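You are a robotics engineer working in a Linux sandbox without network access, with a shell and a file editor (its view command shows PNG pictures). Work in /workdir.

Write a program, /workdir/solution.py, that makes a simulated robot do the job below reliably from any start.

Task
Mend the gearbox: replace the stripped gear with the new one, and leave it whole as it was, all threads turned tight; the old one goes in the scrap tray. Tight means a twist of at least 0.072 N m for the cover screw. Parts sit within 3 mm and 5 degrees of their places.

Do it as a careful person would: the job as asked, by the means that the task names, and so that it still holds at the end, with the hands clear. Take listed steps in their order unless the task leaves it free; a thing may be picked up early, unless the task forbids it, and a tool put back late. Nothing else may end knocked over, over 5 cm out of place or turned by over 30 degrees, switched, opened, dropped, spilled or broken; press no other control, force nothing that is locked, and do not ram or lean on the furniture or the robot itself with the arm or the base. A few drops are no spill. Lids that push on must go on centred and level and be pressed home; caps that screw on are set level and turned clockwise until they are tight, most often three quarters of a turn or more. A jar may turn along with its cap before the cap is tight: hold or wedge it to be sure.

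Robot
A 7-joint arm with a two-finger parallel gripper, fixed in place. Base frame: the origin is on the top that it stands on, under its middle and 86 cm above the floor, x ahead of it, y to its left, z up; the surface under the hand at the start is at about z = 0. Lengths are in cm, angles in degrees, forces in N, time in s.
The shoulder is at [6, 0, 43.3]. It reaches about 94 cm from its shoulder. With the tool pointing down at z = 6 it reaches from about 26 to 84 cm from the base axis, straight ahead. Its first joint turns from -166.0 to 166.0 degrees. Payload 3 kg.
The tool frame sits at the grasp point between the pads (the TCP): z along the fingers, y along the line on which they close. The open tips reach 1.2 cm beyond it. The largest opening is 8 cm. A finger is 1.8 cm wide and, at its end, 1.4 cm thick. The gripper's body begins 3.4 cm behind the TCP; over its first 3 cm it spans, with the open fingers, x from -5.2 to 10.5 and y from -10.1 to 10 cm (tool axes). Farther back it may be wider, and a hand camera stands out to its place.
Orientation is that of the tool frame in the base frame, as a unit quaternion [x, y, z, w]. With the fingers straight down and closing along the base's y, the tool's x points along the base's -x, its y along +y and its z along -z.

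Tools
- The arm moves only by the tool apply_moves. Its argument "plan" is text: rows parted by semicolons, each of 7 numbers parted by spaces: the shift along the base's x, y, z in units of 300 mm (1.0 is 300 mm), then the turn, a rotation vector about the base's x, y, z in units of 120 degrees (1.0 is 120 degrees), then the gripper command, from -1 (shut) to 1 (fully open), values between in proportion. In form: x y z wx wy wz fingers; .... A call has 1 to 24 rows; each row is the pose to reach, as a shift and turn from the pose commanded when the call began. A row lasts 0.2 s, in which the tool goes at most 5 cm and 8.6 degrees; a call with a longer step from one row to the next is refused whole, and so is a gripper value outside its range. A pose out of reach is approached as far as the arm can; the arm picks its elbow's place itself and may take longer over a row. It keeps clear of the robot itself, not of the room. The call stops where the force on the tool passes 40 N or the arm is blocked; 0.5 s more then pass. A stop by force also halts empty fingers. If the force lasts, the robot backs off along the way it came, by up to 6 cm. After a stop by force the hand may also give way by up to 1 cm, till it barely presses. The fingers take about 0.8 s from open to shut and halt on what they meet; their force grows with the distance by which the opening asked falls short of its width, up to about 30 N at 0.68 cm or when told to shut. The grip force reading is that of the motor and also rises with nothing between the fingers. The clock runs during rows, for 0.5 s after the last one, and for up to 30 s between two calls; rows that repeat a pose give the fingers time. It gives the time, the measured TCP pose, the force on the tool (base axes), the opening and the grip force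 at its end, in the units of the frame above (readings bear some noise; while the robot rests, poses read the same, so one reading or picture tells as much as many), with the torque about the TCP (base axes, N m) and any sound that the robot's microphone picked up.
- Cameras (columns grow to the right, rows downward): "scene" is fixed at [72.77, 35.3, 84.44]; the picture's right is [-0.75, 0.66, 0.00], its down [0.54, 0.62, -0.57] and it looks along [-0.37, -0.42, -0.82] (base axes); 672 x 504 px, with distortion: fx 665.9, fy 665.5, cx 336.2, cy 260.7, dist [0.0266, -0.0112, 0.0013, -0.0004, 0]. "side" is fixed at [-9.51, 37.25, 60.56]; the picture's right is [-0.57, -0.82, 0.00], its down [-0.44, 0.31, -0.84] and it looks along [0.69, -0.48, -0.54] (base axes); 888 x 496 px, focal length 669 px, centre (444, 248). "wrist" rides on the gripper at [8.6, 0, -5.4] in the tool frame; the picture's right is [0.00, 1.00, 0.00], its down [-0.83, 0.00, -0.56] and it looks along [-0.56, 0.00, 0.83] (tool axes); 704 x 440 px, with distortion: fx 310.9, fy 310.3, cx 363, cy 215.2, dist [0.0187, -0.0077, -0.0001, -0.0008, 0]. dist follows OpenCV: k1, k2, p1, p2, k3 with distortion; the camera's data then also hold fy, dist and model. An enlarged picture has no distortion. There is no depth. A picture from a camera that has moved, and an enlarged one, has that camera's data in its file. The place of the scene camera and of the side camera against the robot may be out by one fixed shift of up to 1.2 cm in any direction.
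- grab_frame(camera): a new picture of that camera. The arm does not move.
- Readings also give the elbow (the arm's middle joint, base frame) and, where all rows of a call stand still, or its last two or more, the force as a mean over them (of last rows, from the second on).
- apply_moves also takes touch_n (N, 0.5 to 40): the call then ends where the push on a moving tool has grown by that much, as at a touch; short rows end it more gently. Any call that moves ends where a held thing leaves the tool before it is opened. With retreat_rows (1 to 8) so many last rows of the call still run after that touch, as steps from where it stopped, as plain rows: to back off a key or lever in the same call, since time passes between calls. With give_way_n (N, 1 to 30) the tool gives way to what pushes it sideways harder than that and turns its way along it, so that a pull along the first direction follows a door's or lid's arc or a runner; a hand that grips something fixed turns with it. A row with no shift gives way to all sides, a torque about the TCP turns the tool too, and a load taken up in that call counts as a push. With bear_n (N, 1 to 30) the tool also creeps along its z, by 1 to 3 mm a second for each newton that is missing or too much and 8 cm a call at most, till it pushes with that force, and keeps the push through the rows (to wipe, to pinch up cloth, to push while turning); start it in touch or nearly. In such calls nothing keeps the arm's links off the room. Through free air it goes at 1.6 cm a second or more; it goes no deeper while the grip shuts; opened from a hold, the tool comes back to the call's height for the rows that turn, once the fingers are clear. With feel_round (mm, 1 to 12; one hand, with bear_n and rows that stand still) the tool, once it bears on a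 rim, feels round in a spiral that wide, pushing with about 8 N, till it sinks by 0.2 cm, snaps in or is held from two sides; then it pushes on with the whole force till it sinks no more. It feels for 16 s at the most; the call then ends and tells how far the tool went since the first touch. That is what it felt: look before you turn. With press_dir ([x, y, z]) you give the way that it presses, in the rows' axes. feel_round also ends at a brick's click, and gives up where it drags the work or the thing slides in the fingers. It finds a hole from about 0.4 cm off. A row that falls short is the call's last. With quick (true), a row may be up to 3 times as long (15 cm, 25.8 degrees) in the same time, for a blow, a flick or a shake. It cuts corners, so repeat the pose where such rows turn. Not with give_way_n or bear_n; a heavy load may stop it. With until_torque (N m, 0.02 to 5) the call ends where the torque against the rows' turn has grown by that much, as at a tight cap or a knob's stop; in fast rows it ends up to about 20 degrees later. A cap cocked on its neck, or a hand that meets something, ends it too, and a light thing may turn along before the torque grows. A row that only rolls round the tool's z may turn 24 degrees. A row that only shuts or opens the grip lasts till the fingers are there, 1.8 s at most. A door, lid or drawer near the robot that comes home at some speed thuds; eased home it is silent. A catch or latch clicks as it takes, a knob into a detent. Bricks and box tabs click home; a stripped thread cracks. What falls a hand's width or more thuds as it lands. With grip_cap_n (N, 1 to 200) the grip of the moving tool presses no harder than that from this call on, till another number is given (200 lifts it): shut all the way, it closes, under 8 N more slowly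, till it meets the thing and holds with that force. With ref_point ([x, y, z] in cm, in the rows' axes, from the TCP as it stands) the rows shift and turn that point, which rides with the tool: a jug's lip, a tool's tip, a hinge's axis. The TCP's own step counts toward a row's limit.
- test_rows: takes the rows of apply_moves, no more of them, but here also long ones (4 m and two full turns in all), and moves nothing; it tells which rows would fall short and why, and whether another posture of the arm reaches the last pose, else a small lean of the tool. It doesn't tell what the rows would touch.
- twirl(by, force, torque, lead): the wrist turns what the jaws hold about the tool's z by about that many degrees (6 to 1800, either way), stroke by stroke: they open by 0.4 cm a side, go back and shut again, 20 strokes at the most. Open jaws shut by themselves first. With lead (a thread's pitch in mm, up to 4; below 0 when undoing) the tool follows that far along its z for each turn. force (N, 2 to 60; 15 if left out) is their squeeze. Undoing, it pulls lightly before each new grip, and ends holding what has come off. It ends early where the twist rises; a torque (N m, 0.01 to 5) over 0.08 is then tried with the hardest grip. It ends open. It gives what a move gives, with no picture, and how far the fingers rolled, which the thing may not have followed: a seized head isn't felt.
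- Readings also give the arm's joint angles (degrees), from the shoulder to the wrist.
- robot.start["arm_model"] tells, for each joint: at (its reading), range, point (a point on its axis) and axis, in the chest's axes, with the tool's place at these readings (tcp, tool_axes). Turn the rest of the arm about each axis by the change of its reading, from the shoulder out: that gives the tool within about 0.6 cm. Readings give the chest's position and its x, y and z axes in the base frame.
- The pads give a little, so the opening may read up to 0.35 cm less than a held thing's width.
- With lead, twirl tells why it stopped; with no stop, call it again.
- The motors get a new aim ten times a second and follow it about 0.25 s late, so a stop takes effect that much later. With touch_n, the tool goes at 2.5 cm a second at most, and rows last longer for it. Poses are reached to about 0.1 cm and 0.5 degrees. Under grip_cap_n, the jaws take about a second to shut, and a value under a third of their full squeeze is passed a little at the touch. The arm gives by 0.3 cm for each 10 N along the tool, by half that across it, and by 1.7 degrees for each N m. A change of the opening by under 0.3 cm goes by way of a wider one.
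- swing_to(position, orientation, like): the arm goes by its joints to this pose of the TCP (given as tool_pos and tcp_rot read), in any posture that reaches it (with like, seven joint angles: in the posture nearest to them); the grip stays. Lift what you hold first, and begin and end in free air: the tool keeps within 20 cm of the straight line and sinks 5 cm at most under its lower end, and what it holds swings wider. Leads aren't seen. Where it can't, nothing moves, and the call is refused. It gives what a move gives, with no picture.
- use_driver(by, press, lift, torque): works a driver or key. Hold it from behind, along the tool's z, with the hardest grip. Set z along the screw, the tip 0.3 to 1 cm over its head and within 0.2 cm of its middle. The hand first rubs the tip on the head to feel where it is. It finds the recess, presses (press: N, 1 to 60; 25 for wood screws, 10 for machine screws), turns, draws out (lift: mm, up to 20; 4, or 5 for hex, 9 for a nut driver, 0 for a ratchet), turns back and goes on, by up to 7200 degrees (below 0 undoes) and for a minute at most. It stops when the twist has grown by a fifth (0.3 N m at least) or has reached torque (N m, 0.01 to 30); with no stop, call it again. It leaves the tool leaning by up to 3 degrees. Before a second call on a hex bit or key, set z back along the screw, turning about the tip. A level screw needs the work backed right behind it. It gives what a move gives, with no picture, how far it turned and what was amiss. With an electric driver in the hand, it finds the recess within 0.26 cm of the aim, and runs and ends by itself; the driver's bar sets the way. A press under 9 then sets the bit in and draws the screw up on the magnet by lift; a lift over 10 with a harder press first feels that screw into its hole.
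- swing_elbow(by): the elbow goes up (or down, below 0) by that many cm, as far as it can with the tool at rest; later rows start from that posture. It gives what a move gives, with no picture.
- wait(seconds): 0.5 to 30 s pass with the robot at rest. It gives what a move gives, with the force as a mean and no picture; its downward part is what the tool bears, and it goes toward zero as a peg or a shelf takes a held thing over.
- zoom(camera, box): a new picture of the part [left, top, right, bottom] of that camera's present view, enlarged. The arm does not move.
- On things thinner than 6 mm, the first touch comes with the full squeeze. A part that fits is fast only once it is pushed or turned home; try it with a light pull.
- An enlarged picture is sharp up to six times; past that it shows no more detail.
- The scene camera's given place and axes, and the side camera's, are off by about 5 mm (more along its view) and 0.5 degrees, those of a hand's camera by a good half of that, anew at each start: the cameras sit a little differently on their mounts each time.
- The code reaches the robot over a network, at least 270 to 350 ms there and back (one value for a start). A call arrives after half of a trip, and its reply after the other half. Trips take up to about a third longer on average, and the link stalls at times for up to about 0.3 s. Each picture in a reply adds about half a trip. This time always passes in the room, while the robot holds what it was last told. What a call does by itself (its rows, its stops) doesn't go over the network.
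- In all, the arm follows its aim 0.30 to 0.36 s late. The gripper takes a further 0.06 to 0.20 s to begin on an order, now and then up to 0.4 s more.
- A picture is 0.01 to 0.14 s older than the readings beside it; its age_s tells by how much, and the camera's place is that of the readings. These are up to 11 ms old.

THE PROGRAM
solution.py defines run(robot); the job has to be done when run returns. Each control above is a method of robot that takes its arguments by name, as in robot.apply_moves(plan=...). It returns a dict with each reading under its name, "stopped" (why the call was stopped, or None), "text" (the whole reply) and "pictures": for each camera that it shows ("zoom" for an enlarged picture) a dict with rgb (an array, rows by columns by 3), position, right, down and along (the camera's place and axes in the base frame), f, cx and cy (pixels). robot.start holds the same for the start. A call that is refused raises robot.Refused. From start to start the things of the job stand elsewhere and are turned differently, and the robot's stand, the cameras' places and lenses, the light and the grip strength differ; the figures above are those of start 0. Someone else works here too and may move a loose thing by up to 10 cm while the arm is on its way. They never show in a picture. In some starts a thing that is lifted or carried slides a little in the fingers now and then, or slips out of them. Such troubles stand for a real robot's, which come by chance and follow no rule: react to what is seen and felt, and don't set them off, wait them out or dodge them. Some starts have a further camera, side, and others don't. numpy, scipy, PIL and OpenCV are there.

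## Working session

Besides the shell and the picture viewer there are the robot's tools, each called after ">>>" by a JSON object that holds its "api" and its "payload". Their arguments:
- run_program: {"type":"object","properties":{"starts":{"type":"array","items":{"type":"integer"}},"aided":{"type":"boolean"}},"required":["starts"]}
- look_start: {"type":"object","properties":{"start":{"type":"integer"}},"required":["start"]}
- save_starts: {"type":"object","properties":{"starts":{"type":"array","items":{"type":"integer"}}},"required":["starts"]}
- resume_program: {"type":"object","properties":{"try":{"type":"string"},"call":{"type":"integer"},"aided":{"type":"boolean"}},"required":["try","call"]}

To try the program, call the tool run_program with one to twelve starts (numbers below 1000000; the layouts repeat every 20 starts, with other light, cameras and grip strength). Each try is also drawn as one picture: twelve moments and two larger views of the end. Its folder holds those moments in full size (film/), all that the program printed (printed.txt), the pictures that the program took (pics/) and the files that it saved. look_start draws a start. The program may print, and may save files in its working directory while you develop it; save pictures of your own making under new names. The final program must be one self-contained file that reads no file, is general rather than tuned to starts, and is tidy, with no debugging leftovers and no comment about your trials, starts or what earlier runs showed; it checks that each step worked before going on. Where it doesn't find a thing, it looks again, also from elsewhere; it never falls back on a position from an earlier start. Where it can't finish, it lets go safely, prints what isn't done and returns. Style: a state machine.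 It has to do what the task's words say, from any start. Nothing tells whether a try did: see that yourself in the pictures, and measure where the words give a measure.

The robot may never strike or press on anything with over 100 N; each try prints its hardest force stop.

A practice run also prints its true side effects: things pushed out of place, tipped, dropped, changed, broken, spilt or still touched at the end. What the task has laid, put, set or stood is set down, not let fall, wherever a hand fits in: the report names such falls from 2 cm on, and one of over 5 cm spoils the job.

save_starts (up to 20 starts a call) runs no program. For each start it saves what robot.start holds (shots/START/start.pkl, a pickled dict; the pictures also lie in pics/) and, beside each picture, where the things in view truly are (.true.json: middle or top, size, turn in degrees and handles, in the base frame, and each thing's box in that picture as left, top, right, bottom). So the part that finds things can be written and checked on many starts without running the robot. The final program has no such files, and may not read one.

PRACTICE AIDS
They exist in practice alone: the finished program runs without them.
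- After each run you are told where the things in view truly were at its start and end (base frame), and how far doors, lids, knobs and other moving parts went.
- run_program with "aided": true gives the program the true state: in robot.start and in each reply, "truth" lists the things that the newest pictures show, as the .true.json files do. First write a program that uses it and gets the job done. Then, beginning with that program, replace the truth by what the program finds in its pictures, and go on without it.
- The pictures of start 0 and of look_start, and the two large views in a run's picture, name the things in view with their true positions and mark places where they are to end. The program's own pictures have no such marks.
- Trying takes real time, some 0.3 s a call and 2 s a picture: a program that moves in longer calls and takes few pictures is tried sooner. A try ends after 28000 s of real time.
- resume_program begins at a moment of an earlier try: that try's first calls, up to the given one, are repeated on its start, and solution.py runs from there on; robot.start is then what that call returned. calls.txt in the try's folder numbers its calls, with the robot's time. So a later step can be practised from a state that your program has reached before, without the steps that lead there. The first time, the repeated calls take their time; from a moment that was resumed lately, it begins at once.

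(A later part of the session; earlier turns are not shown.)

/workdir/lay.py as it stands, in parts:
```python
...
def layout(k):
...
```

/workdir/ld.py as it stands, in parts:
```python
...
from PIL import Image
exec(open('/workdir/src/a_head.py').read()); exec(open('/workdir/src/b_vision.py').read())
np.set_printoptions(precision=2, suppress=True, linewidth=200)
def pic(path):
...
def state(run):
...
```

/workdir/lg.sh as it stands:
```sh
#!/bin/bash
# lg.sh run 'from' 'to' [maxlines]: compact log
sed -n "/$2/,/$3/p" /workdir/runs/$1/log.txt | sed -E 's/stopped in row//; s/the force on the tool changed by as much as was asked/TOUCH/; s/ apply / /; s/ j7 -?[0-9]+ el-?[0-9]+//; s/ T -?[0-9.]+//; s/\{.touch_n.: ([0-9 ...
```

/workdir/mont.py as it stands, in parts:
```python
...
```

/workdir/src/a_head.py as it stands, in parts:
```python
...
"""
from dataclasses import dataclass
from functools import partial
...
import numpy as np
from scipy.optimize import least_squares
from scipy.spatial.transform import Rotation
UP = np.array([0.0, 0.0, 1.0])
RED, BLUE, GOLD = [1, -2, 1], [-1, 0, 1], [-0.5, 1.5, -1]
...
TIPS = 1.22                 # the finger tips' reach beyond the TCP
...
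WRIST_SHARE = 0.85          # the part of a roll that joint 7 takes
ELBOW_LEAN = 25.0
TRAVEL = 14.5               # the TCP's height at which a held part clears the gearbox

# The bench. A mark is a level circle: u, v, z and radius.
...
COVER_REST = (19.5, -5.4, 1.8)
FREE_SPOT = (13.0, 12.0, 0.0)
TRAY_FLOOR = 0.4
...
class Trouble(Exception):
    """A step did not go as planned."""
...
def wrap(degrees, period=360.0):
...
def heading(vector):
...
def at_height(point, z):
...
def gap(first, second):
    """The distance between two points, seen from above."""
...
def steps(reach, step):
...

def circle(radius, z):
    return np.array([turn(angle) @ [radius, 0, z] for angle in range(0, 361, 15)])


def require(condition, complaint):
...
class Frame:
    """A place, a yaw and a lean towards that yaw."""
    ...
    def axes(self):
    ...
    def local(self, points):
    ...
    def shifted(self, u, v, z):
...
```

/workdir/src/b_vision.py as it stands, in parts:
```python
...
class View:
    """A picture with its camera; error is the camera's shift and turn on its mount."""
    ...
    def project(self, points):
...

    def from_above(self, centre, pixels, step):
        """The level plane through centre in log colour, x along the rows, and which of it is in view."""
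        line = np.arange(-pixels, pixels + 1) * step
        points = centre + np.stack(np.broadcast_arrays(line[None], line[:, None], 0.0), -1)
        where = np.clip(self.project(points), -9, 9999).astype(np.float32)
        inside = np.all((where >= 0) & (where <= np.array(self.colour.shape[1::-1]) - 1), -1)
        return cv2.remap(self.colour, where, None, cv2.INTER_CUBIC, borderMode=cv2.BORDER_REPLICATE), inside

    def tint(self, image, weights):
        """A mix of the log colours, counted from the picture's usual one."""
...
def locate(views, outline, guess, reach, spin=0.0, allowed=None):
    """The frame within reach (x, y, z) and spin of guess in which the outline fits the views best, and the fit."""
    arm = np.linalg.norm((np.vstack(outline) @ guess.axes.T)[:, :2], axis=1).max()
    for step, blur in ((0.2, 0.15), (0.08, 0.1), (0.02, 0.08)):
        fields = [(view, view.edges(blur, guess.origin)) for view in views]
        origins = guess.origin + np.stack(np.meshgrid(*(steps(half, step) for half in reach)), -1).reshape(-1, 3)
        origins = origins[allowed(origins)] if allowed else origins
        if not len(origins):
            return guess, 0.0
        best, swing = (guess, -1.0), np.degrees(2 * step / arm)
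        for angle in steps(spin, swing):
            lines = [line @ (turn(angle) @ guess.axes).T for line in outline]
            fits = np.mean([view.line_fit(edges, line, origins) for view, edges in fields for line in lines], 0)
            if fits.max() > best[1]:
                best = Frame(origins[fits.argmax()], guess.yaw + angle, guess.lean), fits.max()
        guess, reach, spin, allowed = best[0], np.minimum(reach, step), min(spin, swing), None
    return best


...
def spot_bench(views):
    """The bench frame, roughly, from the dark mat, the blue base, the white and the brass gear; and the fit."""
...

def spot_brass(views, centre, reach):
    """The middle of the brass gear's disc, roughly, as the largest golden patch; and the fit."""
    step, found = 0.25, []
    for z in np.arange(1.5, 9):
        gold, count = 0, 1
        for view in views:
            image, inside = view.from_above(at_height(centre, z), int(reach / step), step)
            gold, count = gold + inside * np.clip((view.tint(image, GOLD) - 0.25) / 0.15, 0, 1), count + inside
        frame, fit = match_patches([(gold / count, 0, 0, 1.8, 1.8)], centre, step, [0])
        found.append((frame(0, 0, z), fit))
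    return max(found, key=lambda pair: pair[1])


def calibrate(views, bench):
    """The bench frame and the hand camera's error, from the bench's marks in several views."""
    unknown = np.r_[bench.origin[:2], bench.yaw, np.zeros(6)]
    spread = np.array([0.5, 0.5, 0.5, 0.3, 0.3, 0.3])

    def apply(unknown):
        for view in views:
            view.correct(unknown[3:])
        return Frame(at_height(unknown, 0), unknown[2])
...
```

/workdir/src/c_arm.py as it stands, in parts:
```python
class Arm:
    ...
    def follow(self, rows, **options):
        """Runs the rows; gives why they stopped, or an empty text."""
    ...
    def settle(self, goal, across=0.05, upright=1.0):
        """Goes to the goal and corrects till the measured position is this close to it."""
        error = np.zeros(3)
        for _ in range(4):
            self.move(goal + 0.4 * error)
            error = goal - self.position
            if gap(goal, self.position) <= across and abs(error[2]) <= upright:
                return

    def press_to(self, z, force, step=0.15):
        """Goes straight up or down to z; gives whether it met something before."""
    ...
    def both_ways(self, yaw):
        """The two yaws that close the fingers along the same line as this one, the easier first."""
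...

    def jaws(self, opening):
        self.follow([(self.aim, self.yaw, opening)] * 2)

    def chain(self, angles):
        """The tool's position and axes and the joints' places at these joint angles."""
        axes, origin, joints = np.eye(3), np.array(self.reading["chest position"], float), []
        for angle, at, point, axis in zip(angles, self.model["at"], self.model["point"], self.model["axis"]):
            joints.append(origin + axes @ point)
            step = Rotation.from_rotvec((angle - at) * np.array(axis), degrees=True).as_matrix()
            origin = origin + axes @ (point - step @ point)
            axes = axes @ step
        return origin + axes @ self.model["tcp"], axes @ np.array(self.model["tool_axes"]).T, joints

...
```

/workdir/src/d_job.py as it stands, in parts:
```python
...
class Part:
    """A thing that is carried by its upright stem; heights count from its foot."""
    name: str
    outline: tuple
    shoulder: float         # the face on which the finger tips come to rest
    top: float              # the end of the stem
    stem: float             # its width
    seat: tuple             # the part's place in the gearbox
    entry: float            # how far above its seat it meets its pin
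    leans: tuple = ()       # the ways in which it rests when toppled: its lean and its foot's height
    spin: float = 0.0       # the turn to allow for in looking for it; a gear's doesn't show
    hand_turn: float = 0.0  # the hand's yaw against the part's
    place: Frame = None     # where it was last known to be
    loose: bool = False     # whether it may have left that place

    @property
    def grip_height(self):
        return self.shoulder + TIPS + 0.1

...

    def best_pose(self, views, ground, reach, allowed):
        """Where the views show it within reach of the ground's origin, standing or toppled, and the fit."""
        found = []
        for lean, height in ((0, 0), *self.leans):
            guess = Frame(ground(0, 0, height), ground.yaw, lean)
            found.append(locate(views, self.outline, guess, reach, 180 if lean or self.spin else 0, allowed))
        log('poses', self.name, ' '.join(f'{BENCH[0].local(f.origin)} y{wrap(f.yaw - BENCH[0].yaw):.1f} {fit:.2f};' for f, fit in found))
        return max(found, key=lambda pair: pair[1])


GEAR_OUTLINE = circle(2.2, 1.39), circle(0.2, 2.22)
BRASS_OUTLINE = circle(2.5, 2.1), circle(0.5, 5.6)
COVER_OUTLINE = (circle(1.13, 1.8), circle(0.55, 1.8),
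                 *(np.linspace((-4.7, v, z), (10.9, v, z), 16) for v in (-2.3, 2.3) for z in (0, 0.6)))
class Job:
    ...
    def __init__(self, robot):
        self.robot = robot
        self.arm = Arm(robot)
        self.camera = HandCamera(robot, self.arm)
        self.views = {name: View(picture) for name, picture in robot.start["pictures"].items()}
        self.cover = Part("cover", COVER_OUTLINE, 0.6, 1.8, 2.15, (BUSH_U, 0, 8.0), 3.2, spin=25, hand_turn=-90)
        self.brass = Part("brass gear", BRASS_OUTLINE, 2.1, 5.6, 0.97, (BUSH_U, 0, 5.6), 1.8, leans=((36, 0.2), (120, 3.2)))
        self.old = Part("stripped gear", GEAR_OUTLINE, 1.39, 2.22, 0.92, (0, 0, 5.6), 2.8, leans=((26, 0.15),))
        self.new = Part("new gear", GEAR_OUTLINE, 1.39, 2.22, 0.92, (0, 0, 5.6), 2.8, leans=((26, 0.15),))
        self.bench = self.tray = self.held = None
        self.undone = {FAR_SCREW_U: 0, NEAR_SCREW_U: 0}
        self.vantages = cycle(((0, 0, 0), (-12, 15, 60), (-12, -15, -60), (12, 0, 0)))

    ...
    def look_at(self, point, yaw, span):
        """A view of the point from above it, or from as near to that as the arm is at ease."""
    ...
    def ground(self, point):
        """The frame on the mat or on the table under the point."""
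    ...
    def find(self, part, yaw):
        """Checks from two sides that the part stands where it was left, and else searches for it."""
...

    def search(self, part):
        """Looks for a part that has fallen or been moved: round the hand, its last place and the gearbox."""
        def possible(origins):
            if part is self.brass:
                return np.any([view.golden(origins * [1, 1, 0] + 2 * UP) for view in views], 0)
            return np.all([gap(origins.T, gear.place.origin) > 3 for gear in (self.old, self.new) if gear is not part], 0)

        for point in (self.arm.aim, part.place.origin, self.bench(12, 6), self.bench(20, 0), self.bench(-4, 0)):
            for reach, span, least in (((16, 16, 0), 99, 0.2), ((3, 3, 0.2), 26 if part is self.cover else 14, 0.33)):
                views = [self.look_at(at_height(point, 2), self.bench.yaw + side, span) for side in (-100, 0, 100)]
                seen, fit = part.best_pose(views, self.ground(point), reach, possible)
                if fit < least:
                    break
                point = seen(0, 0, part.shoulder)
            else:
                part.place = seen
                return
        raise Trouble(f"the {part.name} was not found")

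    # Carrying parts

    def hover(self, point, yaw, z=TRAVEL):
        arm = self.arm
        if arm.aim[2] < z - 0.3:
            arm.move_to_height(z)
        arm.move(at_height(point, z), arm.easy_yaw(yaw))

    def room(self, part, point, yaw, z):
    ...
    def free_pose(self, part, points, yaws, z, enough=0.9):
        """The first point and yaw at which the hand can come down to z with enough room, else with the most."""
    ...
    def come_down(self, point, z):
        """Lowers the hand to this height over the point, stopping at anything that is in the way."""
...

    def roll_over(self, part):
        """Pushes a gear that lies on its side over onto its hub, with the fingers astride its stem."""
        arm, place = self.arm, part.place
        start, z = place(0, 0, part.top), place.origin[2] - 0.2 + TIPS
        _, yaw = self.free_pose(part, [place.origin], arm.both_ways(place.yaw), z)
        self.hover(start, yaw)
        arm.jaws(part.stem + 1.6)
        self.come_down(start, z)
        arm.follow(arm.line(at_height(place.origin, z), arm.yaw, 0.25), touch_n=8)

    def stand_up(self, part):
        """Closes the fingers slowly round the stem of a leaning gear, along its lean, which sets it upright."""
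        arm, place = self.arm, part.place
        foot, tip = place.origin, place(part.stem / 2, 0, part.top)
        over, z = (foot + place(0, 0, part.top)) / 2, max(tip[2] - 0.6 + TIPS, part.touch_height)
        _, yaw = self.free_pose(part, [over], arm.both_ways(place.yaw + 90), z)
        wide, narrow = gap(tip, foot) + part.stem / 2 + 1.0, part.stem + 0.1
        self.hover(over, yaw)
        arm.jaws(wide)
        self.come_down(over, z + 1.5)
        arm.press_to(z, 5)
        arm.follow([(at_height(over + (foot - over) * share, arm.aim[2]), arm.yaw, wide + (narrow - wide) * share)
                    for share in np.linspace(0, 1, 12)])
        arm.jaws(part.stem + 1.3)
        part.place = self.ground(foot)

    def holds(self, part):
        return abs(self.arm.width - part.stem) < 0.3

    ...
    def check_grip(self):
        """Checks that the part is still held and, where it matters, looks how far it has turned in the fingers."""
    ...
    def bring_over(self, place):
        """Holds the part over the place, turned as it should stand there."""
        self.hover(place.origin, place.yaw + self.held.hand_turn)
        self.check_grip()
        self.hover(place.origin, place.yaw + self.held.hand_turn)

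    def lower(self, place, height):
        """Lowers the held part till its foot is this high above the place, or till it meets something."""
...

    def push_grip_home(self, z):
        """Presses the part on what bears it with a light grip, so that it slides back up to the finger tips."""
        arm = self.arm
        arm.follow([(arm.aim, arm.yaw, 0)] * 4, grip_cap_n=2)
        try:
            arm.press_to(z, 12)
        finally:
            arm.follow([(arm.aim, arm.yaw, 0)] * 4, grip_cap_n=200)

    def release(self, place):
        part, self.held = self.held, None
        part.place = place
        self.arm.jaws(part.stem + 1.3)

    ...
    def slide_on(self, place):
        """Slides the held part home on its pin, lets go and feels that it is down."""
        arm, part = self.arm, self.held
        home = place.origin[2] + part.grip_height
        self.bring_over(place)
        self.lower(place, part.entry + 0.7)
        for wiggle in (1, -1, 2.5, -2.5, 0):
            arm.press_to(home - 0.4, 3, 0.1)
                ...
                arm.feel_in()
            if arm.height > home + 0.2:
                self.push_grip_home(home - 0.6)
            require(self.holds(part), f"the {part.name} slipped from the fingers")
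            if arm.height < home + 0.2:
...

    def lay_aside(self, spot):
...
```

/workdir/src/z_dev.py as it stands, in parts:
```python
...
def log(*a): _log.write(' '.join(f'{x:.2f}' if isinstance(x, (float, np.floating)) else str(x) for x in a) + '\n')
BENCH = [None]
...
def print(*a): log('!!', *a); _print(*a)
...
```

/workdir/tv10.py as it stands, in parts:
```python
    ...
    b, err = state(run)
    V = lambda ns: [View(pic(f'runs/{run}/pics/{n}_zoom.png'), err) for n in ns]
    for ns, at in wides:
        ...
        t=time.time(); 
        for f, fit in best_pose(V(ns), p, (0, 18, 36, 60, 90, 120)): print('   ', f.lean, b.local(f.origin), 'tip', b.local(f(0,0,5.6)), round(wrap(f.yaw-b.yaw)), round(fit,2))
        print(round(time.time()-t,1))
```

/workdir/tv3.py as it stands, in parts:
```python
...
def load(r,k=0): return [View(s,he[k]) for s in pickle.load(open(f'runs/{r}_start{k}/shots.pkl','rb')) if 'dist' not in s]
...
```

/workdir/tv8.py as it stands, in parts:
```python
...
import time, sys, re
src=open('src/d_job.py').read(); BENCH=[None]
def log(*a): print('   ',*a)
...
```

```bash
cd /workdir; cat > tv11.py <<'EOF'
from ld import *
from lay import layout
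from multiprocessing import Pool
def f(k):
    s = pickle.load(open(f'shots/{k}/start.pkl','rb')); views=[View(p) for p in s['pictures'].values()]
    out=[]
    for g in ([0.5,0.5,-1],[-0.5,1.5,-1]):
        globals()['GOLD']=g
        fr, fit = spot_bench(views); G, psi = layout(k)[:2]
        out.append((round(float(fit),2), round(float(gap(fr.origin,G)),1), round(float(wrap(fr.yaw-psi)))))
    return k,out
ks=sorted(int(k) for k in os.listdir('shots'))
with Pool(8) as p: R=p.map(f,ks)
for i in (0,1):
    a=np.array([r[1][i] for r in R]); print(i,'fit min',np.sort(a[:,0])[:5],'median',np.median(a[:,0]),'err max',np.sort(a[:,1])[-3:],'yaw',np.abs(a[:,2]).max())
EOF
cat lay.py; python3 tv11.py
```

```text
import json,glob,pickle,numpy as np
np.set_printoptions(precision=1,suppress=True)
from scipy.spatial.transform import Rotation as R
def layout(k):
    T={}
    for f in glob.glob(f'shots/{k}/pics/*true.json'):
        for t in json.load(open(f))['things']:
            if 'centre' in t or t['name'] not in T: T[t['name']]=t
    g=T['stripped gear']; psi=(g['yaw']-180+180)%360-180; G=np.array(g['centre']); G[2]=0
    return T,G,psi
if __name__=='__main__':
  for k in range(20):
    T,G,psi=layout(k)
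    M=R.from_euler('z',psi,degrees=True).as_matrix()
    st=pickle.load(open(f'shots/{k}/start.pkl','rb'))
    L=lambda n: ((np.array(T[n].get('centre') or T[n]['top'])-G)@M)[:2] if n in T else None
    y=lambda n: round((T[n]['yaw']-psi+90)%180-90) if n in T else None
    print(k,G[:2],psi,'tray',L('scrap tray'),y('scrap tray'),'drv',L('cross screwdriver'),y('cross screwdriver'),'leaf',L('leaflet'),y('leaflet'),'tool',np.array(st['tool_pos']),'base',((np.array([6,0,0])-G)@M)[:2],[n for n in T if n not in('stripped gear','scrap tray','cross screwdriver','leaflet','black gear','new gear','brass output gear','gearbox cover','cover screw')],len(st['pictures']))multiprocessing.pool.RemoteTraceback: 
"""
Traceback (most recent call last):
  File "/workdir/tv11.py", line 10, in f
    out.append((round(float(fit),2), round(float(gap(fr.origin,G)),1), round(float(wrap(fr.yaw-psi)))))
                                                 ~~~^^^^^^^^^^^^^
  File "<string>", line 73, in gap
KeyError: 0
"""

The above exception was the direct cause of the following exception:

Traceback (most recent call last):
  File "/workdir/tv11.py", line 13, in <module>
    with Pool(8) as p: R=p.map(f,ks)
                         ~~~~~^^^^^^
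KeyError: 0
```

```bash
cd /workdir; sed -i 's/layout(k)\[:2\]/layout(k)[1:]/' tv11.py; python3 tv11.py
```

```text
0 fit min [0.2 0.2 0.2 0.3 0.3] median 0.31 err max [1.1 1.5 1.7] yaw 3.0
1 fit min [0.2 0.2 0.2 0.3 0.3] median 0.31 err max [1.1 1.5 1.7] yaw 3.0
```

```bash
cd /workdir; python3 lay.py | sed -E 's/tool \[.*//' | cut -c1-140 | grep -oE "drv \[[^]]*\] -?[0-9]+" | tr '\n' ' '; python3 - <<'EOF'
def sub(path, pairs):
    s = open(path).read()
    for a, b in pairs:
        assert s.count(a) == 1, (s.count(a), a)
        s = s.replace(a, b)
    open(path, 'w').write(s)
def between(path, a, b, new):
    s = open(path).read(); i = s.index(a); j = s.index(b, i)
    open(path, 'w').write(s[:i] + new + s[j:])
P = 'src/d_job.py'
sub('src/a_head.py', [("FREE_SPOT = (13.0, 12.0, 0.0)", "FREE_SPOT = (10.0, 11.5, 0.0)")])
sub('src/c_arm.py', [('''    def jaws(self, opening):
        self.follow([(self.aim, self.yaw, opening)] * 2)
''', '''    def jaws(self, opening):
        self.follow([(self.aim, self.yaw, opening)] * 2)

    @contextmanager
    def light_grip(self):
        """Holds just hard enough to bear a part, so that it can slide or swing between the fingers."""
        self.follow([(self.aim, self.yaw, 0)] * 8, grip_cap_n=LIGHT_GRIP)
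        try:
            yield
        finally:
            self.follow([(self.aim, self.yaw, 0)] * 4, grip_cap_n=200)
''')])
sub('src/a_head.py', [("from dataclasses", "from contextlib import contextmanager\nfrom dataclasses"),
                      ("ELBOW_LEAN = 25.0\n", "ELBOW_LEAN = 25.0\nLIGHT_GRIP = 2.0\n")])
sub(P, [
("    leans: tuple = ()       # the ways in which it rests when toppled: its lean and its foot's height\n",
 "    leans: tuple = (0,)     # the leans to allow for in looking for it\n"),
("leans=((36, 0.2), (120, 3.2)))", "(0, 18, 36, 60, 90, 120))"),
('''2.8, leans=((26, 0.15),))
        self.new''', '''2.8, (0, 26))
        self.new'''),
("2.8, leans=((26, 0.15),))", "2.8, (0, 26))"),
("    spin: float = 0.0       # the turn to allow for in looking for it; a gear's doesn't show", "    spin: float = 0.0       # the turn to allow for; a gear's doesn't show"),
('''        for _ in range(4):
            if part.place.lean:
                (self.roll_over if part.place.lean > 90 else self.stand_up)(part)
                self.find(part, arm.yaw)
        require(not part.place.lean, f"the {part.name} does not stand up")
''', '''        self.set_upright(part)
'''),
('''                self.push_grip_home(home - 0.6)
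''', '''                with arm.light_grip():
                    arm.press_to(home - 0.6, 12)
'''),
('''        self.check_grip()
        self.hover(place.origin, place.yaw + self.held.hand_turn)
''', '''        self.check_grip()
        if self.held.spin:
            self.hover(place.origin, place.yaw + self.held.hand_turn)
'''),
])
between(P, "    def best_pose(", "\n\nGEAR_OUTLINE", '''    def best_pose(self, views, middle, yaw):
        """The pose, standing or toppled, that fits the views best with the shoulder near middle; and the fit."""
        outline = [line - self.shoulder * UP for line in self.outline]
        found = [locate(views, outline, Frame(middle, yaw, lean), (2, 2, 1.2), 180 if lean or self.spin else 0)
                 for lean in self.leans]
        log('poses', self.name, ' '.join(f'{f.lean} {BENCH[0].local(f(0, 0, -self.shoulder)).round(1)} y{wrap(f.yaw - BENCH[0].yaw):.0f} {fit:.2f};' for f, fit in found))
        seen, fit = max(found, key=lambda pair: pair[1])
        return Frame(seen(0, 0, -self.shoulder), seen.yaw, seen.lean), fit
''')
between(P, "    def search(", "    # Carrying parts", '''    def look_round(self, point, span):
        return [self.look_at(point, self.bench.yaw + side, span) for side in (-100, 0, 100)]

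    def glimpse(self, part, point):
        """Where something like the part shows in wide views of the point, and the fit."""
        def not_its_twin(origins):
            twins = [gear for gear in (self.old, self.new) if gear is not part]
            return np.all([gap(origins.T, gear.place.origin) > 3 for gear in twins], 0)

        views = self.look_round(point, 99)
        if part is self.brass:
            return spot_brass(views, point, 20)
        seen, fit = locate(views, part.outline[:2], self.ground(point).shifted(0, 0, 0.8), (16, 16, 1), 0, not_its_twin)
        return seen(0, 0, part.shoulder), fit

    def search(self, part):
        """Looks for a part that has fallen or been moved: round the hand, its last place and the gearbox."""
        for point in (self.arm.aim, part.place.origin, self.bench(12, 6), self.bench(20, 0), self.bench(-4, 0)):
            middle, fit = self.glimpse(part, at_height(point, 2))
            log('glimpse', self.bench.local(middle), fit)
            if fit > 0.2:
                views = self.look_round(middle, 26 if part is self.cover else 14)
                seen, fit = part.best_pose(views, middle, self.bench.yaw)
                if fit > 0.33:
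                    part.place = seen
                    return
        raise Trouble(f"the {part.name} was not found")

''')
between(P, "    def roll_over(", "    def stand_up(", '''    def hoist(self, part):
        """Lifts a toppled gear by the end of its stem, so that it swings upright, and takes it to open table."""
        arm, place = self.arm, part.place
        end = place(0, 0, part.top - 0.5)
        z = max(end[2] - 0.5, self.ground(end).origin[2] + 0.2) + TIPS
        _, yaw = self.free_pose(part, [end], arm.both_ways(place.yaw), z)
        self.hover(end, yaw)
        arm.jaws(part.stem + 1.3)
        self.come_down(end, z + 1.0)
        arm.press_to(z, 4)
        with arm.light_grip():
            require(self.holds(part), f"the fingers missed the {part.name}")
            arm.press_to(max(z + 2, part.top + 3), 8)
        self.held = part
        self.lay_aside(FREE_SPOT)

''')
between(P, "    def holds(", "    def holds(", '''    def set_upright(self, part):
        for _ in range(4):
            if part.place.lean:
                in_the_open = gap(part.place.origin, self.bench(*FREE_SPOT)) < 4
                (self.stand_up if in_the_open and part.place.lean < 50 else self.hoist)(part)
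                self.find(part, self.arm.yaw)
        require(not part.place.lean, f"the {part.name} does not stand up")

''')
between(P, "    def push_grip_home(", "    def release(", "")
EOF
./mk.sh "('030_start0',208)" "'lift the brass gear'"; ls runs/030_start0/state_20*
```

```text
drv [-26.3   4.2] -5 drv [-26.1   9.6] -16 drv [-21.7   5.1] 17 drv [-23.    7.6] -10 drv [-27.7   8.6] 4 drv [-12.8   7.5] 33 drv [-23.1   6.5] 26 drv [-21.2  11.8] -23 drv [-11.6   9.5] -20 drv [-13.8  15.3] 3 drv [-25.9  11.9] 24 drv [-10.4  10.1] 0 drv [-21.7  14.1] -9 drv [-20.6  15.3] -7 drv [-20.4  12.3] 4 drv [-16.7   8.8] 23 drv [-24.5   7.5] 9 drv [-26.4   6. ] -9 drv [-9.4  7.3] 0 runs/030_start0/state_205.pkl
runs/030_start0/state_208.pkl
```

>>> {"api": "resume_program", "payload": {"try": "030_start0", "call": 208, "aided": true}}

```text
start 0: the program ran to its end; ended at 1224 s after 203 calls; force stops 0; side effects: none; picture: runs/031_start0/film.png
truly, at the start (base frame, cm): black gear middle [53.7, -4.9, 6.4], turned 180.0 degrees; new gear middle [69.9, -0.4, 1.5], turned 180.0 degrees; brass output gear middle [47.8, -4.9, 8.4], turned 180.0 degrees; gearbox cover middle [50.9, -4.9, 8.9], turned 180.0 degrees; cover screw middle [58.2, -4.9, 8.2], turned -180.0 degrees; cover screw middle [43.6, -4.9, 8.2], turned -180.0 degrees; stripped gear middle [50.9, -4.9, 6.7], turned 180.0 degrees; scrap tray top [25.4, -10.6, 0.4], turned -172.0 degrees; leaflet middle [46.0, -32.2, 13.3], turned -171.0 degrees; scrap tray middle [25.4, -10.6, 1.3], turned -172.0 degrees; cross screwdriver middle [24.6, -0.7, 1.5], turned 175.0 degrees; black wall adapter middle [65.0, -55.3, 17.0], turned 180.0 degrees
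truly, at the end (base frame, cm): black gear middle [53.7, -4.9, 6.4], turned 180.0 degrees; new gear middle [69.9, -0.4, 1.5], turned 180.0 degrees; brass output gear middle [63.5, -9.5, 1.8], turned 11.0 degrees; gearbox cover middle [74.2, -10.5, 2.7], turned -179.0 degrees; cover screw middle [81.5, -10.4, 2.0], turned -125.0 degrees; cover screw middle [66.9, -10.6, 2.0], turned -140.0 degrees; stripped gear middle [50.9, -4.9, 6.7], turned 180.0 degrees; scrap tray top [25.4, -10.6, 0.4], turned -172.0 degrees; leaflet middle [46.0, -32.2, 13.3], turned -171.0 degrees; cross screwdriver middle [24.6, -0.7, 1.5], turned 175.0 degrees
Trouble: the fingers missed the brass gear.
Trouble: the fingers missed the brass gear.
Trouble: the fingers missed the brass gear.
Trouble: the fingers missed the brass gear.
Not done: lift the brass gear, park the brass gear, lift the stripped gear, scrap the stripped gear, fetch the new gear, fit the new gear, fetch the brass gear, fit the brass gear, fetch the cover, fit the cover, tighten the far screw, tighten the near screw.
```

```bash
cd /workdir; W=250 ./lg.sh 031_start0 '== lift the brass' 'XXX' 56 | grep -vE "^ ?[0-9]+ zoom" | sed -E 's/; scrap tra.*//; s/ F \[[^]]*\]//; s/black gea[^;]*; new gear[^;]*;//'; f=($(ls runs/031_start0/pics/*zoom.png | sort -V)); python3 mont.py 3 440 ${f[@]:5:3} ${f[@]:13:3}
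```

```text
== lift the brass gear call 208
 209 426.0 [-3.26 0.12 14.76] y0 w 0.98 0.10 
 truth  brass out [12.6 -4.6 1.8] y-169 t120; gearbox c [23.2 -5.5 2.7] y-0 t0; cover scr [30.6 -5.5 2. ] y54 t0; cover scr [16. -5.5 2. ] y40 t0; stripped [-0. -0. 6.7] y-0 t0
find brass gear 0.22 [-0.73 0.97 0. ] 0.00
 211 429.9 [-3.09 0.05 14.54] y60 w 0.98 0.10 
find brass gear 0.08 [-0.03 -0.45 0. ] 0.00
 213 436.2 [-3.02 -0.01 14.46] y-100 w 0.98 0.20 
 215 440.9 [-3.1 0. 14.41] y0 w 0.98 0.10 
 217 445.6 [-2.95 0.06 14.5 ] y100 w 0.98 0.10 
glimpse [ 8.39 -0.23 6.5 ] 0.19
 219 452.4 [-3.21 0.02 14.46] y-78 w 0.98 0.00 
 220 454.2 [-3.13 0.09 14.51] y-100 w 0.98 0.20 
 222 458.9 [-3.16 -0.03 14.58] y0 w 0.98 0.00 
 224 463.5 [-3.16 0.04 14.55] y100 w 0.98 0.10 
glimpse [ 8.38 -0.25 6.5 ] 0.19
 226 470.5 [10.4 5.35 14.53] y-78 w 0.98 0.10 
 227 472.3 [12.12 6.12 14.53] y-100 w 0.98 0.00 
 229 477.0 [12.01 5.96 14.48] y0 w 0.98 0.10 
 231 481.6 [11.99 6.01 14.44] y100 w 0.98 0.20 
glimpse [21.25 -7.25 1.5 ] 0.29
 233 488.5 [20.14 -5.78 14.54] y-78 w 0.98 0.10 
 234 490.5 [21.08 -7.24 14.63] y-100 w 0.98 0.00 
 236 495.3 [21.24 -7.29 14.51] y0 w 0.98 0.10 
 238 500.2 [21.16 -7.27 14.53] y100 w 0.98 0.10 
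poses brass gear 0 [20. -5.5 -2. ] y0 0.37; 18 [21.4 -6.5 -1.7] y145 0.39; 36 [23.2 -5.3 -0.7] y-176 0.31; 60 [ 18.9 -11.1 -0.8] y79 0.28; 90 [ 20.6 -10.2 2.4] y98 0.30; 120 [19.8 -3.6 1.5] y-76 0.20;
pose [20.14 -5.56 3.13] 144.92 [ 7.52 -0.07]
 241 532.3 [20.18 -5.55 14.47] y145 w 0.98 0.10 
 242 533.9 [20.19 -5.55 14.47] y145 w 2.27 0.00 
 243 539.0 t5 [20.15 -5.48 4.99] y145 w 2.27 0.20 
 244 540.5 [20.15 -5.47 4.9 ] y145 w 2.27 0.10 
 245 542.0 t4 [20.14 -5.48 4.84] y145 w 2.27 0.20 3: TOUCH 
 246 546.1 {'grip_cap_n': 2.0} [20.09 -5.55 4.83] y145 w 0.00 5.60 
 truth gearbox c [23.1 -5.7 2.7] y1 t0; cover scr [30.5 -5.5 2. ] y55 t0; cover scr [15.9 -5.7 2. ] y40 t0
 247 548.0 {'grip_cap_n': 200} [20.09 -5.55 4.83] y145 w 0.00 5.60 
!! Trouble: the fingers missed the brass gear.
 248 549.6 [20.09 -5.55 4.83] y145 w 1.00 0.10 
 249 551.8 [20.3 -5.41 13.44] y145 w 1.00 0.10 
== lift the brass gear call 249
 250 553.2 [20.28 -5.43 14.45] y145 w 1.00 0.10 
 251 559.1 [20.11 -5.64 14.41] y-33 w 1.00 0.00 
 252 562.2 [20.14 -5.64 14.41] y-100 w 1.00 0.10 
```

View /workdir/view/m.png

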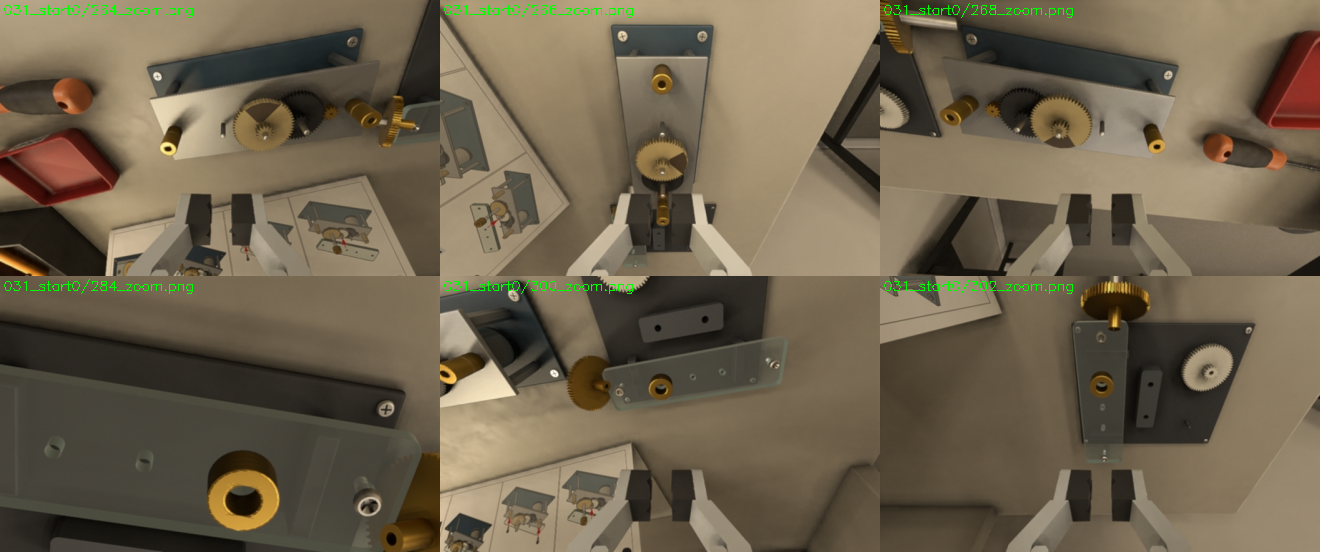

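```bash
cd /workdir; python3 - <<'EOF'
def between(path, a, b, new):
    s = open(path).read(); i = s.index(a); j = s.index(b, i)
    open(path, 'w').write(s[:i] + new + s[j:])
def sub(path, pairs):
    s = open(path).read()
    for a, b in pairs:
        assert s.count(a) == 1, (s.count(a), a)
        s = s.replace(a, b)
    open(path, 'w').write(s)
between('src/b_vision.py', "def spot_brass(", "def calibrate(", '''def spot_brass(views, centre, reach):
    """The middle of the brass gear's disc, and how well a disc there fills the golden parts of the views."""
    shades = [np.clip((view.tint(view.colour, GOLD) - 0.2) / 0.15, 0, 1).astype("f") for view in views]

    def gold(points):
        return np.mean([view.sample(shade, origins[:, None] + points).mean(1) for view, shade in zip(views, shades)], 0)

    origins = at_height(centre, 5) + grid((reach, reach, 4), 0.4)
    origins = origins[np.argsort(gold(np.r_[np.eye(3), -np.eye(3)] / 2))[-4000:]]
    best = centre, 0.0
    for yaw, lean in product(range(0, 360, 20), range(0, 91, 18)):
        ring = circle(1, 0)[::2] @ Frame(centre, yaw, lean).axes.T
        fits = gold(np.r_[1.4 * ring, 2.2 * ring]) - 0.5 * gold(3.1 * ring)
        if fits.max() > best[1]:
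            best = origins[fits.argmax()], fits.max()
    return best


''')
sub('src/a_head.py', [('''def circle(radius, z):''', '''def grid(reach, step):
    return np.stack(np.meshgrid(*(steps(half, step) for half in reach)), -1).reshape(-1, 3)


def circle(radius, z):''')])
sub('src/b_vision.py', [
("guess.origin + np.stack(np.meshgrid(*(steps(half, step) for half in reach)), -1).reshape(-1, 3)", "guess.origin + grid(reach, step)"),
('''    def from_above(self''', '''    def sample(self, image, points):
        """The values that an image of the picture's size has where the points show; 0 outside it."""
        column, row = np.moveaxis(self.project(points), -1, 0)
        return map_coordinates(image, [row, column], order=0)

    def from_above(self'''),
])
sub('src/a_head.py', [("from scipy.optimize", "from scipy.ndimage import map_coordinates\nfrom scipy.optimize")])
EOF
grep -n "remap" src/b_vision.py | cut -c1-170; ls runs/031_start0/pics/*zoom.png | sort -V | xargs -n1 basename | sed 's/_zoom.png//' | tr '\n' ' '; grep -E "zoom|glimpse|poses|^find" runs/031_start0/log.txt | sed -E "s/ zoom.*//; s/^poses.*/POSES/; s/^find.*/F/; s/ +/ /g" | tr '\n' ' ' | cut -c1-900
```

```text
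41:        return cv2.remap(self.colour, where, None, cv2.INTER_CUBIC, borderMode=cv2.BORDER_REPLICATE), inside
98:        seen = cv2.remap(edges, np.dstack([middles.real, middles.imag]).astype("f"), None, cv2.INTER_LINEAR) @ [1, 1j]
252 254 256 258 260 264 266 268 272 274 276 279 281 284 300 302 304 307 309 312 316 318 320 323 325 327 331 333 335 338 340 342 357 359 362 365 367 369 373 375 377 380 382 384 388 390 392 395 397 399 413 415 417 420 423 425 428 430 432 436 438 440 443 445 448 451 453 455  210 F  212 F  214  216  218 glimpse [ 8.39 -0.23 6.5 ] 0.19  221  223  225 glimpse [ 8.38 -0.25 6.5 ] 0.19  228  230  232 glimpse [21.25 -7.25 1.5 ] 0.29  235  237  239 POSES  253  255  257 glimpse [12.94 -4.5 2.5 ] 0.57  260  262  264 POSES  267  269  271 glimpse [12.68 -4.47 2.5 ] 0.58  274  276  278 POSES  281  283  285 glimpse [21.25 -7.5 1.5 ] 0.29  288  290  292 POSES  306  308  310 glimpse [12.79 -4.54 2.5 ] 0.57  313  315  317 POSES  320  322  324 glimpse [12.84 -4.64 2.5 ] 0.58  327  329  331 POSES  334  336  338 glimpse [21.25 -7.5 1.5 ] 0.29  341  343  345 POSES  358  360  362 glimpse [12.88 -4.5 2.5 ] 0.58  365  367  369 POSES  372  374  376 glimpse [12.75 -4.65 2.5 ] 0.58  379  381  383 POSES  386  388  390 glimpse [21.25 -7.5 1.5 ] 0.29  393  395  397 POSES 
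```

```bash
cd /workdir; grep ^poses runs/031_start0/log.txt | sed -n '2,3p' | sed -E 's/ +/ /g'; cat > tv10.py <<'EOF'
from ld import *
import time, sys
from multiprocessing import Pool
OUT = circle(2.5, 2.1), circle(0.5, 5.6)
def best_pose(views, middle, leans, sh=2.1):
    found=[]
    for lean in leans:
        seen, fit = locate(views, [l - sh*UP for l in OUT], Frame(middle, 0, lean), (1, 1, 1), 180 if lean else 0)
        found.append((Frame(seen(0,0,-sh), seen.yaw, lean), fit))
    return found
CASES = [('030_start0', (255,257,259),(-3,0),18), ('030_start0',(286,288,290),(12,6),18), ('030_start0',(263,265,267),(9,-3),3),('030_start0',(294,296,298),(10,-4),3),
 ('029_start0',(355,357,359),(26,4.5),18),('029_start0',(362,364,366),(14,10),3),
 ('031_start0',(256,258,260),(-3,0),18),('031_start0',(272,274,276),(12,6),18),('031_start0',(279,281,284),(21,-7),3),('031_start0',(300,302,304),(20,-5),18),('031_start0',(307,309,312),(13,-4),3),('031_start0',(323,325,327),(13,-4),3)]
def f(c):
    run, ns, at, reach = c
    b, err = state(run); views = [View(pic(f'runs/{run}/pics/{n}_zoom.png'), err) for n in ns]
    t=time.time(); p, fit = spot_brass(views, b(*at), reach); s=f'{run} {ns} {b.local(p).round(1)} {fit:.2f} {time.time()-t:.1f}s'
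    if reach<5:
        t=time.time(); s+='\n     '+'; '.join(f'{f.lean} y{wrap(f.yaw-b.yaw):.0f} {fit:.2f}' for f, fit in (R:=best_pose(views, p, (0, 18, 36, 60, 90, 120))))
        f=max(R,key=lambda x:x[1])[0]; s+=f' mid {b.local(f(0,0,2.8)).round(1)} {time.time()-t:.0f}s'
    return s
with Pool(6) as p: print('\n'.join(p.map(f,CASES)))
EOF
python3 tv10.py
```

```text
poses brass gear 0 [13.1 -4.7 0.2] y0 0.14; 18 [15.6 -5.1 -1. ] y162 0.14; 36 [13. -3.9 -0.2] y145 0.21; 60 [13. -2.5 1.8] y174 0.32; 90 [ 9.4 -2.5 2.5] y7 0.25; 120 [15. -4.6 3.6] y168 0.21;
poses brass gear 0 [13.2 -4.8 0.1] y0 0.13; 18 [15.3 -5.6 -1. ] y140 0.15; 36 [13. -3.8 -0. ] y149 0.19; 60 [13. -2.4 1.8] y174 0.30; 90 [ 9.4 -2.5 2.9] y8 0.26; 120 [15. -4.4 3.5] y169 0.21;  File "/workdir/tv10.py", line 19
    t=time.time(); s+='\n     '+'; '.join(f'{f.lean} y{wrap(f.yaw-b.yaw):.0f} {fit:.2f}' for f, fit in (R:=best_pose(views, p, (0, 18, 36, 60, 90, 120))))
                                                                                                        ^^^^^^^^^^^^^^^^^^^^^^^^^^^^^^^^^^^^^^^^^^^^^^^^
SyntaxError: assignment expression cannot be used in a comprehension iterable expression
```

```bash
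cd /workdir; python3 - <<'EOF'
s=open('tv10.py').read()
s=s.replace("""t=time.time(); s+='\\n     '+'; '.join(f'{f.lean} y{wrap(f.yaw-b.yaw):.0f} {fit:.2f}' for f, fit in (R:=best_pose(views, p, (0, 18, 36, 60, 90, 120))))""",
"""t=time.time(); R=best_pose(views, p, (0, 18, 36, 60, 90, 120)); s+='\\n     '+'; '.join(f'{f.lean} y{wrap(f.yaw-b.yaw):.0f} {fit:.2f}' for f, fit in R)""")
s=s.replace("OUT = circle(2.5, 2.1), circle(0.5, 5.6)","OUT = circle(2.5, 2.1), circle(0.5, 5.6)\nSIDES = [np.linspace((0, v, 2.5), (0, v, 5.4), 10) for v in (-.5, .5)]")
s=s.replace("[l - sh*UP for l in OUT]","[l - sh*UP for l in (*OUT, *(SIDES if lean else ()))]")
open('tv10.py','w').write(s)
EOF
python3 tv10.py
```

```text
030_start0 (255, 257, 259) [10.6 -4.   1. ] 0.55 18.1s
030_start0 (286, 288, 290) [10.4 -2.4  3. ] 0.64 16.9s
030_start0 (263, 265, 267) [10.1 -3.8  2.2] 0.74 19.0s
     0 y-0 0.31; 18 y133 0.33; 36 y128 0.35; 60 y69 0.21; 90 y-130 0.20; 120 y-122 0.24 mid [10.1 -4.5  3.2] 34s
030_start0 (294, 296, 298) [10.  -4.4  2.2] 0.88 19.4s
     0 y-0 0.25; 18 y134 0.35; 36 y128 0.33; 60 y64 0.29; 90 y56 0.23; 120 y46 0.25 mid [ 9.9 -4.1  3.3] 33s
029_start0 (355, 357, 359) [14.  10.5  2.2] 0.62 17.1s
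029_start0 (362, 364, 366) [14.  10.4  1.4] 0.92 19.2s
     0 y-0 0.21; 18 y-86 0.39; 36 y-67 0.54; 60 y-58 0.35; 90 y-43 0.25; 120 y-33 0.27 mid [14.1 10.   2.6] 34s
031_start0 (256, 258, 260) [13.4 -4.   3. ] 0.48 19.1s
031_start0 (272, 274, 276) [13.2 -4.4  2.6] 0.50 17.5s
031_start0 (279, 281, 284) [19.9 -5.1  2.6] 0.45 20.5s
     0 y-0 0.23; 18 y-21 0.19; 36 y-167 0.17; 60 y-172 0.15; 90 y-90 0.20; 120 y8 0.21 mid [18.7 -5.8  3.8] 22s
031_start0 (300, 302, 304) [12.8 -4.6  1.8] 0.85 18.2s
031_start0 (307, 309, 312) [13.4 -4.4  2.6] 0.84 18.1s
     0 y-0 0.14; 18 y-68 0.19; 36 y77 0.22; 60 y-4 0.25; 90 y-86 0.18; 120 y72 0.26 mid [13.  -4.4  3.3] 10s
031_start0 (323, 325, 327) [13.4 -4.8  2.6] 0.85 7.9s
     0 y-0 0.13; 18 y-66 0.18; 36 y77 0.20; 60 y-4 0.26; 90 y78 0.16; 120 y179 0.31 mid [12.7 -4.5  1.7] 9s
```

```bash
cd /workdir; python3 - <<'EOF'
def between(path, a, b, new):
    s = open(path).read(); i = s.index(a); j = s.index(b, i)
    open(path, 'w').write(s[:i] + new + s[j:])
def sub(path, pairs):
    s = open(path).read()
    for a, b in pairs:
        assert s.count(a) == 1, (s.count(a), a)
        s = s.replace(a, b)
    open(path, 'w').write(s)
between('src/b_vision.py', "def spot_brass(", "def calibrate(", '''def spot_brass(views, centre, reach):
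    """The brass gear's frame, whichever way it lies, and how well its shape covers the golden parts of the views."""
    shades = [np.clip((view.tint(view.colour, GOLD)[::2, ::2] - 0.2) / 0.15, 0, 1).astype("f") for view in views]

    def pose(numbers):
        """From the middle of the disc and the direction of the stem."""
        frame = Frame(numbers[:3], heading(numbers[3:]), np.degrees(np.arctan2(np.hypot(*numbers[3:5]), numbers[5])))
        return Frame(frame(0, 0, -1.85), frame.yaw, frame.lean)

    def misfit(numbers):
        frame, fits = pose(numbers), []
        for view, shade in zip(views, shades):
            shape = np.zeros(shade.shape, np.uint8)
            for solid, golden in BRASS_SOLIDS[::1 if frame.local(view.position)[2] > 1.85 else -1]:
                corners = view.project(frame.origin + solid @ frame.axes.T) / 2
                cv2.fillConvexPoly(shape, cv2.convexHull(np.rint(corners).astype(np.int32)), golden)
            band = cv2.dilate(shape, np.ones((11, 11))) - shape
            fits.append(cv2.mean(shade, shape)[0] - cv2.mean(shade, band)[0])
        return -np.mean(fits)

    points = at_height(centre, 5) + grid((reach, reach, 4), 0.4)
    votes = sum(map_coordinates(cv2.blur(shade, (21, 21)), view.project(points).T[::-1] / 2, order=0)
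                for view, shade in zip(views, shades))
    seeds = np.c_[points[np.argsort(-votes)[:800:8]], np.random.default_rng(0).uniform(-1, 1, (100, 3))]
    bounds = [*zip(points.min(0), points.max(0)), *[(-1, 1)] * 3]
    best = differential_evolution(misfit, bounds, "rand1bin", 80, init=seeds, seed=0, polish=False)
    return pose(best.x), -best.fun


''')
sub('src/b_vision.py', [('''    def sample(self, image, points):
        """The values that an image of the picture's size has where the points show; 0 outside it."""
        column, row = np.moveaxis(self.project(points), -1, 0)
        return map_coordinates(image, [row, column], order=0)

''', '')])
sub('src/a_head.py', [("import least_squares", "import differential_evolution, least_squares")])
open('src/a_head.py','a').write('''BRASS_SOLIDS = [(np.r_[circle(radius, low), circle(radius, high)], golden)
                for radius, low, high, golden in ((0.35, 0, 1.6, 1), (2.45, 1.6, 2.1, 1), (0.5, 2.1, 5.6, 0))]

''')
s=open('tv10.py').read()
i=s.index("    t=time.time(); p, fit"); j=s.index("with Pool")
s=s[:i]+"""    t=time.time(); f, fit = spot_brass(views, b(*at), reach)
    return f'{run} {ns} r{reach} mid {b.local(f(0,0,2.8)).round(1)} tip {b.local(f(0,0,5.6)).round(1)} y{wrap(f.yaw-b.yaw):.0f} lean {f.lean:.0f} fit {fit:.2f} {time.time()-t:.1f}s'
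"""+s[j:]
open('tv10.py','w').write(s)
EOF
tail -8 src/a_head.py; nproc; OMP_NUM_THREADS=1 python3 tv10.py; echo "truth 030 (9.9,-3.9,2.7) t25 tip(9.08,-3.07,5.2); 029 (14.1,10,2.5) t36; 031 (12.6,-4.6,1.8) t120"
```

```text
    def shifted(self, u, v, z):
        return Frame(self(u, v, z), self.yaw)


BRASS_SOLIDS = [(np.r_[circle(radius, low), circle(radius, high)], golden)
                for radius, low, high, golden in ((0.35, 0, 1.6, 1), (2.45, 1.6, 2.1, 1), (0.5, 2.1, 5.6, 0))]

2
truth 030 (9.9,-3.9,2.7) t25 tip(9.08,-3.07,5.2); 029 (14.1,10,2.5) t36; 031 (12.6,-4.6,1.8) t120multiprocessing.pool.RemoteTraceback: 
"""
Traceback (most recent call last):
  File "/workdir/tv10.py", line 18, in f
    t=time.time(); f, fit = spot_brass(views, b(*at), reach)
                            ~~~~~~~~~~^^^^^^^^^^^^^^^^^^^^^^
  File "<string>", line 189, in spot_brass
ValueError: Please select a valid mutation strategy
"""

The above exception was the direct cause of the following exception:

Traceback (most recent call last):
  File "/workdir/tv10.py", line 20, in <module>
    with Pool(6) as p: print('\n'.join(p.map(f,CASES)))
                                       ~~~~~^^^^^^^^^
ValueError: Please select a valid mutation strategy
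```

```bash
cd /workdir; sed -i 's/bounds, "rand1bin", 80, init/bounds, maxiter=80, init/' src/b_vision.py; sed -i 's/Pool(6)/Pool(2)/' tv10.py; OMP_NUM_THREADS=1 python3 tv10.py 2>&1 | tail -12
```

```text
030_start0 (255, 257, 259) r18 mid [10.3 -4.5  1.1] tip [11.1 -5.1 -1.5] y-38 lean 159 fit 0.49 2.7s
030_start0 (286, 288, 290) r18 mid [ 9.7 -3.7  3. ] tip [ 8.6 -2.9  5.3] y144 lean 32 fit 0.76 3.8s
030_start0 (263, 265, 267) r3 mid [ 9.9 -4.6  2.9] tip [ 8.8 -3.1  0.8] y125 lean 138 fit 0.59 4.0s
030_start0 (294, 296, 298) r3 mid [10.1 -4.6  2.5] tip [ 9.2 -2.9  0.4] y117 lean 136 fit 0.58 2.7s
029_start0 (355, 357, 359) r18 mid [14.2 10.1  2.6] tip [14.8  8.6  4.9] y-67 lean 36 fit 0.59 5.6s
029_start0 (362, 364, 366) r3 mid [13.7 11.   1. ] tip [13.2 12.3 -1.4] y110 lean 151 fit 0.65 4.0s
031_start0 (256, 258, 260) r18 mid [6.3 1.1 6.1] tip [6.2 3.9 6.5] y94 lean 82 fit 0.35 6.1s
031_start0 (272, 274, 276) r18 mid [12.5 -4.4  2. ] tip [10.  -4.1  0.7] y175 lean 118 fit 0.86 3.8s
031_start0 (279, 281, 284) r3 mid [19.9 -5.3  1.1] tip [18.6 -6.7 -0.9] y-133 lean 137 fit 0.32 4.4s
031_start0 (300, 302, 304) r18 mid [12.6 -4.5  1.9] tip [10.1 -4.3  0.6] y176 lean 118 fit 0.85 2.8s
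031_start0 (307, 309, 312) r3 mid [12.6 -4.4  2. ] tip [10.2 -4.3  0.5] y176 lean 122 fit 0.69 2.9s
031_start0 (323, 325, 327) r3 mid [12.6 -4.5  2. ] tip [10.2 -4.4  0.5] y177 lean 122 fit 0.71 3.0s
```

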